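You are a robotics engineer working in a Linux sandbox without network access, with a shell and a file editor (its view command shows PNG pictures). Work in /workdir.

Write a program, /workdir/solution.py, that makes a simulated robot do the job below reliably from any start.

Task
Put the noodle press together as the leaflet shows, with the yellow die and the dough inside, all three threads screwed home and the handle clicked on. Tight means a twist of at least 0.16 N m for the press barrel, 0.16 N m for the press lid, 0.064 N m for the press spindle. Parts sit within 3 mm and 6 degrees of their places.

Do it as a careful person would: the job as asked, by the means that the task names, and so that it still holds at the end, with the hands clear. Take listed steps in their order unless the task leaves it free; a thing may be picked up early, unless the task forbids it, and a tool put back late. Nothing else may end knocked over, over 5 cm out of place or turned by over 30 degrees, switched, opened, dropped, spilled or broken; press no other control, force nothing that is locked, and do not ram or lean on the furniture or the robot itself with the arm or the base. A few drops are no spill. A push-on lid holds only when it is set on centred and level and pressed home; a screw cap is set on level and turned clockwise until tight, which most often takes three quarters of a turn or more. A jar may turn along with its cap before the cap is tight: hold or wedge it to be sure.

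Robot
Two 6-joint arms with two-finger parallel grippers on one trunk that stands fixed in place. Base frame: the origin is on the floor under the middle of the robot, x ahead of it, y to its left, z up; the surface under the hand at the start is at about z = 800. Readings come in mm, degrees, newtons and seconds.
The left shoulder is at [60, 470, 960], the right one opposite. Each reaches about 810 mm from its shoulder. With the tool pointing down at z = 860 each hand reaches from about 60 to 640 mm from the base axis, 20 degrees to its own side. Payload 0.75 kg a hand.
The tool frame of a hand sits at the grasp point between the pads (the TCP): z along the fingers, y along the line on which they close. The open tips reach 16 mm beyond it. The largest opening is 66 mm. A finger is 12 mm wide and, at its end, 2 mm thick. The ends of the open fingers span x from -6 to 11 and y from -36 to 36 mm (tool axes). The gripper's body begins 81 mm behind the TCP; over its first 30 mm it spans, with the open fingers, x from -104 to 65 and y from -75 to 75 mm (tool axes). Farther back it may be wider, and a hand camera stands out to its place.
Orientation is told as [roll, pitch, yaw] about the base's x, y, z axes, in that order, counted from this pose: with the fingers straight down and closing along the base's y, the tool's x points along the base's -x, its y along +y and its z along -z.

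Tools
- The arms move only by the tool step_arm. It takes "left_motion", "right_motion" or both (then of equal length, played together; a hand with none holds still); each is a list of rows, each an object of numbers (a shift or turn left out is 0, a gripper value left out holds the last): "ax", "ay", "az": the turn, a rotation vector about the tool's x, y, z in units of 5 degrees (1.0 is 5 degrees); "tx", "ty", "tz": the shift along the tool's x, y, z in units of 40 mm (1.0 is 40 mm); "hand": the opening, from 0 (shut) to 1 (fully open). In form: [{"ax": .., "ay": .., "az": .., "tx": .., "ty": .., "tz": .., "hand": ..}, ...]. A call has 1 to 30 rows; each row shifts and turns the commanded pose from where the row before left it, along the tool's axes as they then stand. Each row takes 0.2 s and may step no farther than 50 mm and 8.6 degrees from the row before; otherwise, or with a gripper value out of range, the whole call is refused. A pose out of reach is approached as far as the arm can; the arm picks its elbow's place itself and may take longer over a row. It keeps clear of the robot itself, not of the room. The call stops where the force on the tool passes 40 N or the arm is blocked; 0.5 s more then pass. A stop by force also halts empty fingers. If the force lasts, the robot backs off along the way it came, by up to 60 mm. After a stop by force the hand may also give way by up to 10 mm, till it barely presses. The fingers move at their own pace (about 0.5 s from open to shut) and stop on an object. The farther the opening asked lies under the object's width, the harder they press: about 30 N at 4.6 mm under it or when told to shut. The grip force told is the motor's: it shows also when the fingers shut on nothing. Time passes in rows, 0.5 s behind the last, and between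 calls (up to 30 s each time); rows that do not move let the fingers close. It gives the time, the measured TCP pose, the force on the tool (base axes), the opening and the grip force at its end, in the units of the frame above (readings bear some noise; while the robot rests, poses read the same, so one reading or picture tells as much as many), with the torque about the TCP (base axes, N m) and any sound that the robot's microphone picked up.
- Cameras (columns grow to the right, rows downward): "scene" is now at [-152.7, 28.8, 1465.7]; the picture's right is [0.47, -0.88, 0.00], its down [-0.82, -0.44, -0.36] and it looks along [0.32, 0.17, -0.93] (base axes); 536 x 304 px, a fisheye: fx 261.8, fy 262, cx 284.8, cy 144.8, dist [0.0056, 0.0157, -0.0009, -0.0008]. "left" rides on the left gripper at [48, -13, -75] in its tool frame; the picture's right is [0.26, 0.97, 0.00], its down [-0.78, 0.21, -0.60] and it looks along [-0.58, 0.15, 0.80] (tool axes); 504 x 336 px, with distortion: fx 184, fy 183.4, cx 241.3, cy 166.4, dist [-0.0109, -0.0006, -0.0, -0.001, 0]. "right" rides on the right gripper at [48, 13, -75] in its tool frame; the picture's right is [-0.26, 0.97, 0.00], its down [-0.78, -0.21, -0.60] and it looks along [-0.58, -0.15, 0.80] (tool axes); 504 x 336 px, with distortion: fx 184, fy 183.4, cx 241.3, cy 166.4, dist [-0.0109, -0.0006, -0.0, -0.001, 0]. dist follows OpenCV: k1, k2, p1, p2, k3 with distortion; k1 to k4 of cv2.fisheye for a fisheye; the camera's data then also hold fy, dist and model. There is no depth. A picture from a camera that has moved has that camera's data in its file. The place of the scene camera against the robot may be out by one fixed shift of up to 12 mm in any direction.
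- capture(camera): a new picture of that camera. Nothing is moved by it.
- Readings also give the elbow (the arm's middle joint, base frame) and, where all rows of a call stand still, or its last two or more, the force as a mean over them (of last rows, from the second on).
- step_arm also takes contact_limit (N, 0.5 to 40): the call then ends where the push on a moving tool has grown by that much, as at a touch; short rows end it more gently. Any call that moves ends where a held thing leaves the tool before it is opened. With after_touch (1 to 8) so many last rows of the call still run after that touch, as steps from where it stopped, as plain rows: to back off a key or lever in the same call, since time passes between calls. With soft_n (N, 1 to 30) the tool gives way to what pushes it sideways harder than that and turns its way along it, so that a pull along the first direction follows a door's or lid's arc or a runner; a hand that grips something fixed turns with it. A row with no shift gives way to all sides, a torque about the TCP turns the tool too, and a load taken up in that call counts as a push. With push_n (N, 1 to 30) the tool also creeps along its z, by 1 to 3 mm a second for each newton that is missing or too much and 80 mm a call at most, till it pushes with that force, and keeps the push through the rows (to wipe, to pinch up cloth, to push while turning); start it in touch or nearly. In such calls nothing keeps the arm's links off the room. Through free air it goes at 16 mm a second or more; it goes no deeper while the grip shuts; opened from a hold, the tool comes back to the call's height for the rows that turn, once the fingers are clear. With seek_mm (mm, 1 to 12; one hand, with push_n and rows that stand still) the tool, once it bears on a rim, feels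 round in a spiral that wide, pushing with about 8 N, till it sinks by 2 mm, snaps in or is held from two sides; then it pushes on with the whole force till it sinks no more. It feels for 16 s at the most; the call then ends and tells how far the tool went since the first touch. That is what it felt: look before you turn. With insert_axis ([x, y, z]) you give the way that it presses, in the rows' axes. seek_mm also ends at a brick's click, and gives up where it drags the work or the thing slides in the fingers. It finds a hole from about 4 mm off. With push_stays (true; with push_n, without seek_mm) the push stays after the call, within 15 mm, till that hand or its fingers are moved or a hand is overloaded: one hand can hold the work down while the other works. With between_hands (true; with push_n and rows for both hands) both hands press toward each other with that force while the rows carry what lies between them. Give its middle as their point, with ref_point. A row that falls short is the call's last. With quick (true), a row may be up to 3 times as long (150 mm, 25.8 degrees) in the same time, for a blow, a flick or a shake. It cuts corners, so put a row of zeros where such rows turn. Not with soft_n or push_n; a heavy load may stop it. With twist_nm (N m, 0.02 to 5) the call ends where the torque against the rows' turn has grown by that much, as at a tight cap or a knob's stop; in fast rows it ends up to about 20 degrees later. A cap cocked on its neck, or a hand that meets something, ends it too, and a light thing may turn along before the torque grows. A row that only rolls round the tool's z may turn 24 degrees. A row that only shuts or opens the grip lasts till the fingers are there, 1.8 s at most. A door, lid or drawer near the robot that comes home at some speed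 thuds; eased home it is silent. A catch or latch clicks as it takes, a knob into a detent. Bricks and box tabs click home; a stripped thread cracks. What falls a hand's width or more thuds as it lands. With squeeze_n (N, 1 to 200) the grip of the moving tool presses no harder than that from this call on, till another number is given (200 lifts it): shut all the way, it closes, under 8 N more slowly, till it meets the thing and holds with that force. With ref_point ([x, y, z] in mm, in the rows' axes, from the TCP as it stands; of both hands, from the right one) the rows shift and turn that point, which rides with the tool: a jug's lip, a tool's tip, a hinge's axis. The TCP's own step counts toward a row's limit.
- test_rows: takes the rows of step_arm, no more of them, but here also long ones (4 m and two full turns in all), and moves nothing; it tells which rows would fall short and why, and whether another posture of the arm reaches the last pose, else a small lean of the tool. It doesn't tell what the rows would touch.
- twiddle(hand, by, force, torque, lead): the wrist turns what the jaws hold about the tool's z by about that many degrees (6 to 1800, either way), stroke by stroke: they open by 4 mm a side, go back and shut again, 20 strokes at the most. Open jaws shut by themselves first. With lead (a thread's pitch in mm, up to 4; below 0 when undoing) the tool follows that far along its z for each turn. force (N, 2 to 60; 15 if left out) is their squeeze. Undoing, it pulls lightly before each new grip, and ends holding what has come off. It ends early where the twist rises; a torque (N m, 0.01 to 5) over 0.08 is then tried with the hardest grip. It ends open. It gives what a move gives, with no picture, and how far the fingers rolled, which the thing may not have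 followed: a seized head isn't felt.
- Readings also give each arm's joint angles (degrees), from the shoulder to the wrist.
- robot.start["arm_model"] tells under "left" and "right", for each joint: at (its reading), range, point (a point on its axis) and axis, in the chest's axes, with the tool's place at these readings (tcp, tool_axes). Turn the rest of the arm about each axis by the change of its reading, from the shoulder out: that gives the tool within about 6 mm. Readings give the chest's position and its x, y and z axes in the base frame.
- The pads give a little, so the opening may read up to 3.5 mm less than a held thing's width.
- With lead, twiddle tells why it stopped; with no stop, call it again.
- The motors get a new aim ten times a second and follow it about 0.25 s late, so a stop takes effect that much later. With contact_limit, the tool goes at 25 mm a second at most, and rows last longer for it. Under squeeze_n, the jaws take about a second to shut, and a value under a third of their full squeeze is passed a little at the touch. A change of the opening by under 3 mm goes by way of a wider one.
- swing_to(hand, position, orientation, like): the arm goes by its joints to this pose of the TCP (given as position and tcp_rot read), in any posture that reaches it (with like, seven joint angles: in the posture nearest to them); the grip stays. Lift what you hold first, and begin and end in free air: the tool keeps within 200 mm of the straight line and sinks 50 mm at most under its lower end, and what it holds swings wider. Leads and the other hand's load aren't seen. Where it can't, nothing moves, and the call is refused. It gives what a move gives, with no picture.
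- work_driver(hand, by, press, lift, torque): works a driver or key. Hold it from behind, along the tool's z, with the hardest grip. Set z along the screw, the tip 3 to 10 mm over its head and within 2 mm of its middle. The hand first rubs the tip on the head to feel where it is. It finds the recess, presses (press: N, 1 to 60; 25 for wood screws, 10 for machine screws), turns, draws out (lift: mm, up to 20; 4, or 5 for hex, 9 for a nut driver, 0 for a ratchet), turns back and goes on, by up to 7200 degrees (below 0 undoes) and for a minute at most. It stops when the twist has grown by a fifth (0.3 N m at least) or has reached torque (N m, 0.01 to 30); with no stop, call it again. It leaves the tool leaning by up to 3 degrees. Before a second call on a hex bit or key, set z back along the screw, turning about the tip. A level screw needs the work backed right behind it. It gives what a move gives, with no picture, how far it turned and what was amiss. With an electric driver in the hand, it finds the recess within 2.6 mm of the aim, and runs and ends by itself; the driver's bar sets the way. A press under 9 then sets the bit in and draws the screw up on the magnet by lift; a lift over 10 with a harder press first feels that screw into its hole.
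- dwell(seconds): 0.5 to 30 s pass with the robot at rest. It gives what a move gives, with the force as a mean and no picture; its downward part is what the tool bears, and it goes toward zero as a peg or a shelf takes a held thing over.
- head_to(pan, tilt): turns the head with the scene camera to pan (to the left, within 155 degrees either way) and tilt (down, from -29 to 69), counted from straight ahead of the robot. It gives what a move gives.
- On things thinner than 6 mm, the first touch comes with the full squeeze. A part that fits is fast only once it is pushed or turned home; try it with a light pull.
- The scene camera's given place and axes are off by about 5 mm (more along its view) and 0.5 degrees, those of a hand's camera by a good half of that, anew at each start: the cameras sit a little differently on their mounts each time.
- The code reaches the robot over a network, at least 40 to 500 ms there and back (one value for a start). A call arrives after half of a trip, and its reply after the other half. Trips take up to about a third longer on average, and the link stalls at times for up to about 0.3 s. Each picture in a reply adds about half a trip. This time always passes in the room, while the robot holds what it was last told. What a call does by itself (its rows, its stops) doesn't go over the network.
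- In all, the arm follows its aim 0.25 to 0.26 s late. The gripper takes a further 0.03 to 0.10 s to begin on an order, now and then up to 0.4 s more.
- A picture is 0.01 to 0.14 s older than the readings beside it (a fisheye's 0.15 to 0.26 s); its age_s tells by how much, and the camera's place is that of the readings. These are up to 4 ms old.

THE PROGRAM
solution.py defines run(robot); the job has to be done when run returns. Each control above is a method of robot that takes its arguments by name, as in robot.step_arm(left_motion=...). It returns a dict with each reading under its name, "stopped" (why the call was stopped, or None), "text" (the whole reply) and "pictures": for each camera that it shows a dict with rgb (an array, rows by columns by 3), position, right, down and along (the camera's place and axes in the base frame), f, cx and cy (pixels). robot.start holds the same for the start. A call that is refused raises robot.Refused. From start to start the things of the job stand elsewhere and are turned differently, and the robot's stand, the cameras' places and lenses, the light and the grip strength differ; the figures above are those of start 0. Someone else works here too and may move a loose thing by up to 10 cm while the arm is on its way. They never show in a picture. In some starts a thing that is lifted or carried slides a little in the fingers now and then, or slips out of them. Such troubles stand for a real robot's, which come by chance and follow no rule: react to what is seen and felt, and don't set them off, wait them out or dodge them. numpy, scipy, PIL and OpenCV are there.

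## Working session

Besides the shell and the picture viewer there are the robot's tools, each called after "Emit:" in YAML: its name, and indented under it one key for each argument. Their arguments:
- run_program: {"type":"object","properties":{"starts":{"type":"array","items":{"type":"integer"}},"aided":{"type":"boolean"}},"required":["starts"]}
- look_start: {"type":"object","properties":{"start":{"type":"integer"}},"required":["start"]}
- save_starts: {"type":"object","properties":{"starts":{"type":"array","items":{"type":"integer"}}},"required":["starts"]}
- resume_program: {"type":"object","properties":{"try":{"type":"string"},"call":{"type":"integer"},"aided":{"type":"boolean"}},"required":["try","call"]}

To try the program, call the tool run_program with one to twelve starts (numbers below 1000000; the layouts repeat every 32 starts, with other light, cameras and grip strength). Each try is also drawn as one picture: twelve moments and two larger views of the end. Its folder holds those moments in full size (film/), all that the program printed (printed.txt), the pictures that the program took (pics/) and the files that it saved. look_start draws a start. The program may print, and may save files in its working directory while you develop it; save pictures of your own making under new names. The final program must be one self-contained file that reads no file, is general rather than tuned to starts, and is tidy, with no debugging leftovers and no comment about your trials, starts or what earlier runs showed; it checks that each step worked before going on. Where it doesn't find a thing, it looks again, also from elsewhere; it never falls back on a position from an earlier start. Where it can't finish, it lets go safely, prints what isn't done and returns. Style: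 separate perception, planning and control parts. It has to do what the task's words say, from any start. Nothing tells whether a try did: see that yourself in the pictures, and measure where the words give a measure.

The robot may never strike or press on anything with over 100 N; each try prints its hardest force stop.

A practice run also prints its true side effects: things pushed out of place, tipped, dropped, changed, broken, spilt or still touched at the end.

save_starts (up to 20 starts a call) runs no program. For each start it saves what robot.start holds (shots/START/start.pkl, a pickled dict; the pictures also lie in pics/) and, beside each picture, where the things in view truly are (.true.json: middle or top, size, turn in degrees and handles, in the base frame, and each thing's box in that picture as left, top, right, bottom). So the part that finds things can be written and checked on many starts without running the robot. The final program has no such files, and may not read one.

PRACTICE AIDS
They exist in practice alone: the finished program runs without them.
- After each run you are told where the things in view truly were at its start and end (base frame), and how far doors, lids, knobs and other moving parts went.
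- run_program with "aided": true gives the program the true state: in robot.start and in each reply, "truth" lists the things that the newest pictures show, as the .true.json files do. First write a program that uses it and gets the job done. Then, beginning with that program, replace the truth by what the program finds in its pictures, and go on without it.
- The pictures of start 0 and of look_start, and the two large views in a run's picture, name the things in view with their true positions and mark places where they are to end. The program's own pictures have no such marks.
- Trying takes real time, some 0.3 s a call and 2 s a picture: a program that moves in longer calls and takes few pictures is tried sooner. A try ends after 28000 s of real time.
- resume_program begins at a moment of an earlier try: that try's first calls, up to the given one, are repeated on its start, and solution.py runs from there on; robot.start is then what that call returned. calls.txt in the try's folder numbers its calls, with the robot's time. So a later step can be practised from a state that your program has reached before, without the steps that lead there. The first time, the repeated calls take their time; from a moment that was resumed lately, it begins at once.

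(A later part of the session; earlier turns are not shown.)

```bash
cd /workdir; cat dev/lib.py dev/data.py dev/det0.py dev/lg.sh; cat solution.py
```

```text
"""loads the sources as one namespace + dev tools"""
import glob,pickle,sys,time,os
for _f in sorted(glob.glob('/workdir/src/*.py')): exec(compile(open(_f).read(),_f,'exec'))
np.set_printoptions(precision=2,suppress=True,linewidth=170)
SHAPES={p.name:p.solids for p in PARTS}; SHAPES['stand']=STAND; PART={p.name:p for p in PARTS}
NAMES={'noodle press stand':'stand','yellow noodle die':'die','dough log':'dough','press piston':'piston','press barrel':'barrel','press lid':'lid','press spindle':'spindle','press handle':'handle'}
def draw(view,line,im=None,sc=2,col=(0,255,0)):
    if im is None: im=cv2.resize(view.rgb,None,fx=sc,fy=sc,interpolation=cv2.INTER_CUBIC)
    if line is not None:
        for (u,v),k in zip(line.uv,line.outside): cv2.circle(im,(int((u+.5)*sc*16-8),int((v+.5)*sc*16-8)),9,col if k<0 else (0,200,255),-1,cv2.LINE_AA,4)
    return im
def tile(ims,cols,path='/workdir/dev/m.png'):
    h=max(i.shape[0] for i in ims);w=max(i.shape[1] for i in ims)
    W=np.zeros((h*((len(ims)+cols-1)//cols),w*cols,3),np.uint8)
    for k,im in enumerate(ims): W[(k//cols)*h:(k//cols)*h+im.shape[0],(k%cols)*w:(k%cols)*w+im.shape[1]]=im
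    cv2.imwrite(path,W[...,::-1])
class Spy:
    """logs every call to log.txt and keeps the truth"""
    def __init__(s,robot):
        s._r=robot; s.start=robot.start; s.Refused=robot.Refused; s.f=open('log.txt','w',buffering=1); s.n=0; s.truth={}; s._note(robot.start); s.shots=[]; s.t=0
    def _note(s,rep):
        for t in rep.get('truth') or []: s.truth[NAMES.get(t['name'],t['name'])]=t
    def p(s,*a): print(*a,file=s.f)
    def __getattr__(s,name):
        fn=getattr(s._r,name)
        def call(**kw):
            rep=fn(**kw); s._note(rep)
            if name!='test_rows': s.n+=1
            side=kw.get('hand') or ('left' if 'left_motion' in kw else 'right' if 'right_motion' in kw else 'left' if name=='dwell' else None)
            opts={k[:7]:(len(v) if k.endswith('motion') else np.round(v,2).tolist() if isinstance(v,(list,float)) else v) for k,v in kw.items()}
            if side and name!='test_rows':
                ex={k:v for k,v in rep.items() if not k.startswith(('left_','right_','chest','head','left j','right j','stops so','stopped in')) and k not in('text','t','stopped','pictures','truth')}
                s.p(f'  #{s.n}',rep['t'],name[:4],opts,rep[side+'_position'],rep[side+'_tcp_rot'],'F',rep[side+'_ft_force'],'T',rep[side+'_ft_torque'],'o',rep[side+'_opening'],rep[side+'_finger_force'],rep['stopped'] or '',ex or '')
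            elif name=='capture': s.p(f'  #{s.n} capture',kw['camera'],len(s.shots)); s.shots.append(dict(n=s.n,cam=kw['camera'],pic=rep['pictures'][kw['camera']],truth=rep.get('truth')))
            else: s.p(f'  #{s.n}',name,opts)
            return rep
        return call
    def save(s): pickle.dump(s.shots,open('shots.pkl','wb'))
    def true_pose(s,n):
        t=s.truth[n]; return pose(np.array(t['centre'])-Z*t['size'][2]/2,rot(Z*t['yaw']))
def tilted(hd,tl,sp=0): return turn(Z,hd)@turn(Y,-tl)@DOWN@turn(Z,sp)
def setup(robot):
    arms={h:Arm(h,robot.start) for h in('left','right')}
    rep=robot.dwell(seconds=1)
    pics={h:robot.capture(camera=h)['pictures'][h] for h in arms}
    mounts={h:inv(told_tool(rep,h))@told_pose(pics[h]) for h in arms}
    robot.p({h:np.r_[m[:3,3],rotvec(m)] for h,m in mounts.items()})
    cal=Calibration(arms,mounts)
    for h in arms: cal.set_mount(h,*fit_mount([(pics[h],rep[h+'_opening'])],mounts[h])); robot.p('mount',cal.state[cal.SLOTS[h]][8:])
    return cal,{h:Hand(robot,h,arms[h],cal) for h in arms}

def goto(robot,H,T,within=None):
    q=H.calibration.joints(H.side,T)
    if q is None or H.arm.room(q)<1: robot.p('NO IK',H.side,T[:3,3],q); return False
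    H.sweep(q,rest=1); robot.p('err',offset(T,H.tool),'dq',H.q-q)
    if within: H.settle(T,within); robot.p('settled',offset(T,H.tool))
    return True
def aim_at(c,R,far,lat=-15):
    return pose(np.array(c)-R[:3,:3]@[lat,0,far],R)
def see_stand(robot,H,solids=None,reach=36):
    cal=H.calibration; v=H.look(); S=solids or SHAPES['stand']; g=cal.stand()
    f=refine([v],S,search_stand(v,S,g,reach) if reach else g)
    ok=cal.observe(H.side,H.q,inv(v.camera)@f.pose,f.information)
    robot.p('stand',round(f.score,2),round(f.share,2),ok,'pre',offset(g@shift(z=80),f.pose@shift(z=80)),'post',offset(inv(cal.camera(H.side,H.q))@cal.stand()@shift(z=80),inv(v.camera)@f.pose@shift(z=80)))
    v.camera=cal.camera(H.side,H.q); robot.shots[-1].update(camera=v.camera,q=H.q,opening=H.opening,tool=H.tool)
    return v,f
def snap(robot,H,tag=''):
    v=H.look(); robot.shots[-1].update(camera=v.camera,q=H.q,opening=H.opening,tool=H.tool,tag=tag); return v
def calibrate(robot,cal,hands,sides=('left','right')):
    c=apply(cal.stand(),[0,0,75])
    for h in sides:
        H=hands[h]; hd=heading(c-H.arm.shoulder)
        views=[(10,140,0,0),(0,110,70,0),(0,110,170,0),(0,100,-80,0),(35,130,0,35),(35,130,0,-30),(0,130,0,0)] if h=='left' else [(45,190,0,0),(45,150,0,25),(45,150,0,-25),(50,150,70,0),(50,150,160,0),(50,150,-70,0)]
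        for tl,far,sp,dh in views:
            if goto(robot,H,aim_at(c,tilted(hd+dh,tl,sp),far)): see_stand(robot,H)
        robot.p(cal.state,'\n',np.sqrt(np.diag(cal.covariance)))
        if h!=sides[-1]: goto(robot,H,pose([300,430,1080],DOWN))

def checkpoint(robot,name,cal,hands,**extra):
    rep=robot.dwell(seconds=.5)
    for H in hands.values(): H.read(rep)
    d=dict(n=robot.n,run=os.path.basename(os.getcwd()),state=cal.state,cov=cal.covariance,mounts=cal.mounts,arms={h:H.arm.__dict__ for h,H in hands.items()},wound={h:H.wound for h,H in hands.items()},truth=robot.truth,extra=extra)
    pickle.dump(d,open(f'/workdir/dev/ck/{name}.pkl','wb')); print('checkpoint',name,d['run'],robot.n); robot.p('CHECKPOINT',name,robot.n)
def restore(robot,name):
    d=pickle.load(open(f'/workdir/dev/ck/{name}.pkl','rb')); arms={}
    for h,a in d['arms'].items(): arms[h]=Arm.__new__(Arm); arms[h].__dict__.update(a)
    cal=Calibration(arms,d['mounts']); cal.state=d['state']; cal.covariance=d['cov']
    hands={h:Hand(robot,h,arms[h],cal) for h in arms}
    for h in hands: hands[h].wound=d['wound'][h]
    robot.n=d['n']; robot.truth={**d['truth'],**robot.truth}
    return cal,hands,d['extra']
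def runner(main):
    def run(robot):
        robot=Spy(robot)
        try: main(robot)
        finally: robot.save()
    return run
def tr(robot,*names):
    for n in names:
        t=robot.truth[n]; robot.p('TRUTH',n,t['centre'],'yaw',t['yaw'],'tilt',t['tilt'],t['foot_top_z'])
def wire(view,hulls,im,sc,col=(0,255,0)):
    for H in hulls:
        P=H.skin(3); P=P[(P-view.eye)@view.camera[:3,2]>3]
        uv=(view.project(P)+.5)*sc-.5
        cv2.polylines(im,[cv2.convexHull(np.clip(uv,-3000,3000).astype(np.int32))],True,col,1,cv2.LINE_AA)
    return im
def big(view,sc=2,g=.7): return cv2.resize((255*(view.rgb/255.)**g).astype(np.uint8),None,fx=sc,fy=sc,interpolation=cv2.INTER_CUBIC)

def sview(s):
    return View(s['pic'],s['camera'],placed(fingers(s['opening']),s['tool']))
def grasp_pose(part,height,azimuth,lean=0):
    """tool pose: TCP on the part's axis at that height; azimuth = base heading of the tool's -x"""
    R=swing(Z,part[:3,2])
    return pose(apply(part,Z*height),R)@turn(Z,azimuth)@turn(Y,-lean)@DOWN
def fit_part(robot,views,name,guess,spread=(20,20,20,8,8,1),sigmas=(4,3,2,2,1.5,1,1,.8),screens=()):
    f=refine(views,SHAPES[name],guess,spread=spread,sigmas=sigmas,screens=screens)
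    h=max(s.z1 for s in SHAPES[name][:1 if name=='handle' else 9])
    robot.p('FIT',name,apply(f.pose,Z*h/2),'axis',f.pose[:3,2],'tilt',round(tilt(f.pose),1),'score',round(f.score,2),round(f.share,2)); tr(robot,name)
    robot.shots[-1].setdefault('fits',[]).append((name,f.pose)); return f
def in_hand(robot,H,name,held):
    v=snap(robot,H,'held'); f=fit_part(robot,[v],name,H.tool@held,spread=(5,2,5,3,8,1)); out=inv(H.tool)@f.pose
    robot.p('held',out[:3,3],out[:3,2],'was',held[:3,3],held[:3,2]); return out
def tool_for(H,held,target,azimuth):
    """tool pose that brings the held part's axis onto the target's, tool's -x heading about azimuth"""
    T=target@inv(held); d=azimuth-heading(-T[:3,0])
    return target@turn(Z,d)@inv(held)
def at(robot,H,T): robot.p('at',offset(T,H.tool),'band',H.band)
def rel(robot,H,held,seat): robot.p('rel',(inv(seat)@H.tool@held)[:3,3],(inv(seat)@H.tool@held)[:3,2])
def orbit(robot,H,name,views,h=None):
    c=np.array(robot.truth[name]['centre']); hd=heading(c-H.arm.shoulder)
    for tl,far,sp,dh in views:
        if goto(robot,H,aim_at(c,tilted(hd+dh,tl,sp),far,-5)): snap(robot,H,'orbit '+name)
def roll(robot,H,deg,step=12,**kw):
    n=int(np.ceil(abs(deg)/step)); return H.call([{'az':deg/n/5}]*n,**kw)
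def glide(robot,H,goal,gaps=(10,3,0),**kw):
    for g in gaps:
        if not H.slide(goal@shift(z=-g),pace=12,**kw): break
    at(robot,H,goal)
def regrip(robot,H,name,level,height,az,opening=66):
    cal=H.calibration; part=cal.stand()@shift(z=level); H.open_to(opening)
    H.slide(shift(z=40)@H.tool); g=grasp_pose(part,height,az)
    goto(robot,H,g@shift(z=-30)); v=snap(robot,H,'regrip')
    f=fit_part(robot,[v],name,part,spread=(5,5,5,1,1,1)); g=grasp_pose(pose(f.pose[:3,3]),height,az)
    glide(robot,H,g)
def twiddle(robot,H,name,**kw):
    H.read(robot.twiddle(hand=H.side,**kw)); H.wound=np.zeros(6); snap(robot,H); tr(robot,name,'stand')

def pick(robot,H,name,height,az,opening,lift=70,views=((70,90),(70,0)),axis=Z,lean=0):
    h=robot.truth[name]['size'][2]
    def G(part): return grasp_pose(pose(apply(part,Z*height),swing(Z,axis)),0,az,lean)
    for k in range(3):
        c=np.array(robot.truth[name]['centre']); part=pose(c,swing(Z,axis))@shift(z=-h/2)@turn(Z,robot.truth[name]['yaw']); vs=[]
        for far,sp in views:
            if goto(robot,H,G(part)@shift(z=-far)@turn(Z,sp)): vs.append(snap(robot,H,'orbit '+name))
        if norm(c-robot.truth[name]['centre'])<4: break
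    part=fit_part(robot,vs,name,part,spread=(5,5,2,1,1,1)).pose; part[2,3]+=c[2]-apply(part,Z*h/2)[2]; g=G(part)
    H.open_to(opening); glide(robot,H,g,(25,10,3,0)); snap(robot,H,'open')
    H.open_to(0); snap(robot,H,'shut'); tr(robot,name); assert H.opening>3
    held=inv(H.tool)@part; held[1,3]-=apply(held,Z*height)[1]
    H.slide(shift(z=lift)@H.tool,rest=1); in_hand(robot,H,name,held); return held
def hover(robot,H,name,held,level,az,gaps=(45,25,12),refit=True):
    cal=H.calibration; seat=cal.stand()@shift(z=level)
    goto(robot,H,tool_for(H,held,seat@shift(z=gaps[0]),az))
    for k,gap in enumerate(gaps):
        if k: H.slide(tool_for(H,held,seat@shift(z=gap),az),pace=12)
        v=H.look(); robot.shots[-1].update(camera=v.camera,q=H.q,opening=H.opening,tool=H.tool,tag='hover')
        v.screens+=placed(SHAPES[name],H.tool@held); cal.loosen_stand(.7,.3); f=refine([v],SHAPES['stand'][:3],cal.stand(),screens=placed(TOWER,cal.stand()))
        ok=cal.observe(H.side,H.q,inv(v.camera)@f.pose,f.information); robot.p('stand',ok,round(f.score,2),round(f.share,2),cal.state[28:])
        v=View(robot.shots[-1]['pic'],cal.camera(H.side,H.q),placed(fingers(H.opening),H.tool))
        f=fit_part(robot,[v],name,H.tool@held,spread=(3,1,2,2,4,1))
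        if refit: held=inv(H.tool)@f.pose
        seat=cal.stand()@shift(z=level); rel(robot,H,held,seat)
    return held,seat
TOWER=[]
def set_on(robot,H,name,held,seat,az,depth,push=4,seek=True):
    H.slide(tool_for(H,held,seat@shift(z=depth),az),pace=4,contact_limit=4); rel(robot,H,held,seat); snap(robot,H,'touch'); tr(robot,name)
    if seek:
        H.call([STILL]*2,push_n=push,seek_mm=4); rel(robot,H,held,seat); snap(robot,H,'sought'); tr(robot,name,'stand')
from lib import *
def load(run):
    S=pickle.load(open(run+'/shots.pkl','rb')); C=pickle.load(open(run+'/cal.pkl','rb'))
    arms={h:Arm(h,C['start']) for h in('left','right')}; cal=Calibration(arms,C['mounts']); cal.state=C['state']; cal.covariance=C['cov']
    for s in S:
        s.setdefault('tag','')
        if 'q' in s:
            s['tool']=cal.tool(s['cam'],s['q']); s['camera']=cal.camera(s['cam'],s['q']); s['view']=sview(s)
        elif s['cam']=='scene': s['view']=View(s['pic'],told_pose(s['pic']))
    return dict(shots=S,cal=cal,truth=C['truth'],start=int(run.split('start')[-1]))
RUNS=sorted(glob.glob('/workdir/runs/02[01]_*'),key=lambda r:int(r.split('start')[-1]))
def crop(view,c,half,size=256,g=.7):
    uv=view.project(c); r=half*view.focal[0]/norm(c-view.eye); k=size/2/r
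    M=np.array([[k,0,size/2-k*uv[0]],[0,k,size/2-k*uv[1]]])
    return cv2.warpAffine((255*(view.rgb/255.)**g).astype(np.uint8),M,(size,size),flags=cv2.INTER_CUBIC),M
def mark(im,M,uv,col=(0,255,0)):
    for u,v in uv@M[:,:2].T+M[:,2]: cv2.circle(im,(int(u*16),int(v*16)),10,col,-1,cv2.LINE_AA,4)
from data import *
cv2.setNumThreads(1)
for r in RUNS[int(sys.argv[1])::2]:
    d=load(r); v=[s for s in d['shots'] if s['tag']=='head'][0]['view']; T=d['truth']; t=T['stand']
    st=pose(np.array(t['centre'])-Z*41,rot(Z*t['yaw'])); f=refine([v],STAND,search_stand(v,STAND,st,10),spread=(15,15,15,.7,.7,3),sigmas=(2,1.5,1,.8))
    v.camera=pose(st[:3,3]-f.pose[:3,3])@v.camera; out=[]
    for P in PARTS:
        t0=time.process_time()
        C=[np.array([x,y,805.]) for x in(300,560) for y in(-330,-70,190,450)]
        F=search(v,P,C,135,placed(STAND,st)); t1=time.process_time()
        F=distinct(P,F,12,2); R=[refine([v],P.solids,x.pose,spread=(6,6,6,6,6,6),sigmas=(1.2,.9,.7)) for x in F]
        c=np.array(T[P.name]['centre']); ok=np.array([norm(P.middle(x.pose)-c)<22 for x in F])
        a=np.array([x.score for x in F]); b=np.array([x.score for x in R])
        g=lambda a:f"{a[ok].max() if ok.any() else 0:.2f}/{a[~ok].max() if (~ok).any() else 0:.2f}"+('!' if not ok[a.argmax()] else ' ')
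        out.append(f"{P.name[:3]} {g(a)}{g(b)}")
        if r==RUNS[0]: print(P.name,len(P.postures),t1-t0,time.process_time()-t1)
    print(d['start'],f'{f.score:.2f}',*out,flush=True)
#!/bin/bash
d=$(ls -d /workdir/runs/${1}* | head -1); grep -v 'capture\|^err' $d/log.txt | grep -v "step {'[a-z_]*': [0-9]*} .* o [0-9.]* [0-9.]*  $" | sed -e "s/'left_mo'/L/; s/'right_m'/R/; s/; the commanded pose [a-z ,']*//g; s/stopped in row \([0-9]*\) ([a-z]* hand)/STOP\1/; s/the force on the tool changed by as much as was asked/touch/; s/TRUTH //; s/'//g; s/, / /g; s/\.0\b//g; s/  */ /g; s/band .*//" | cut -c1-${2:-300}
import sys; sys.path.insert(0,'/workdir/dev')
from lib import *
def obstacles(robot,skip=None):
    o=[]
    for n,t in robot.truth.items():
        if n==skip: continue
        if n=='stand': o+=placed(SHAPES['stand'],robot.true_pose(n))
        elif n in SHAPES or 'die' in n:
            r=max(t['size'][:2] if t['tilt']<30 else t['size'])/2; o.append(Solid('x',t['foot_top_z'][0],t['foot_top_z'][1],r,frame=shift(*t['centre'][:2])))
        elif 'leaflet' in n: o.append(Hull([(x,y,0) for x in(-210,210) for y in(-97,97)]+[(-210,0,265),(210,0,265)]).moved(robot.true_pose(n)))
    return o
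def go(robot,H,q,skip=None):
    t=time.process_time(); c=H.reach.route(H.q,q,66,obstacles(robot)); t=time.process_time()-t
    if c is None: robot.p('NO ROUTE',q); return False
    ok=H.travel(c); robot.p('route',len(c),round(t,2),ok,H.q-q); return ok
def got(robot,H,T):
    q=H.reach.joints(T)
    if q is None: robot.p('NO IK',T[:3,3]); return False
    return go(robot,H,q)
def view(robot,H,c,far,earlier,tag,skip=None,slant=33):
    t=time.process_time()
    for q in H.reach.viewpoints(c,far,obstacles(robot,skip),H.q,earlier,slant):
        robot.p('vp',round(time.process_time()-t,2))
        if go(robot,H,q): return True
        break
    return False
@runner
def run(robot):
    cal,hands=setup(robot); L,R=hands['left'],hands['right']
    robot.head_to(pan=8,tilt=46); robot.capture(camera='scene')
    park={h:pose([270,s*470,1130],aimed(0,0)) for h,s in(('left',1),('right',-1))}
    for h in('right','left'): got(robot,hands[h],park[h]); snap(robot,hands[h],'park')
    for pan,tl in((8,46),(-22,46),(38,46)):
        robot.head_to(pan=pan,tilt=tl); robot.dwell(seconds=.5); robot.capture(camera='scene'); robot.shots[-1]['tag']='head'
    robot.head_to(pan=8,tilt=46)
    cal.set_stand(robot.true_pose('stand')@shift(4,-3)@turn(Z,2),10,4)
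    c=apply(cal.stand(),[0,0,70])
    for h,H in hands.items():
        earlier=[]
        for far,slant in((290,30),(230,35),(200,20),(200,45),(200,30),(200,40),(220,15)) if h=='left' else((300,45),(240,45),(220,35),(220,55),(220,45),(220,30)):
            if view(robot,H,c,far,earlier,'stand','stand',slant):
                v,f=see_stand(robot,H); robot.shots[-1]['tag']='stand'; earlier.append(unit(c-v.eye))
        robot.p(cal.state,'\n',np.sqrt(np.diag(cal.covariance)))
        s=1 if h=='left' else -1
        for y in(130,200,270,470,540):
            if got(robot,H,pose([290,s*y,1140],aimed(0,-12))): snap(robot,H,'arc')
        for y in(130,400):
            if got(robot,H,pose([430,s*y,1120],aimed(-s*30,20,-s*150))) or got(robot,H,pose([430,s*y,1120],aimed(-s*30,20,s*150))): snap(robot,H,'over')
        got(robot,H,park[h])
    for h,H in hands.items():
        for n in('die','dough','piston','barrel','lid','spindle','handle'):
            c=np.array(robot.truth[n]['centre'])
            if (c[1]>40)!=(h=='left'): continue
            earlier=[]
            for far in(230,180):
                c=np.array(robot.truth[n]['centre'])
                if view(robot,H,c,far,earlier,n,n):
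                    v=snap(robot,H,'near '+n); earlier.append(unit(c-v.eye))
        got(robot,H,park[h])
    pickle.dump(dict(state=cal.state,cov=cal.covariance,mounts=cal.mounts,truth=robot.truth,start=robot.start),open('cal.pkl','wb'))
```

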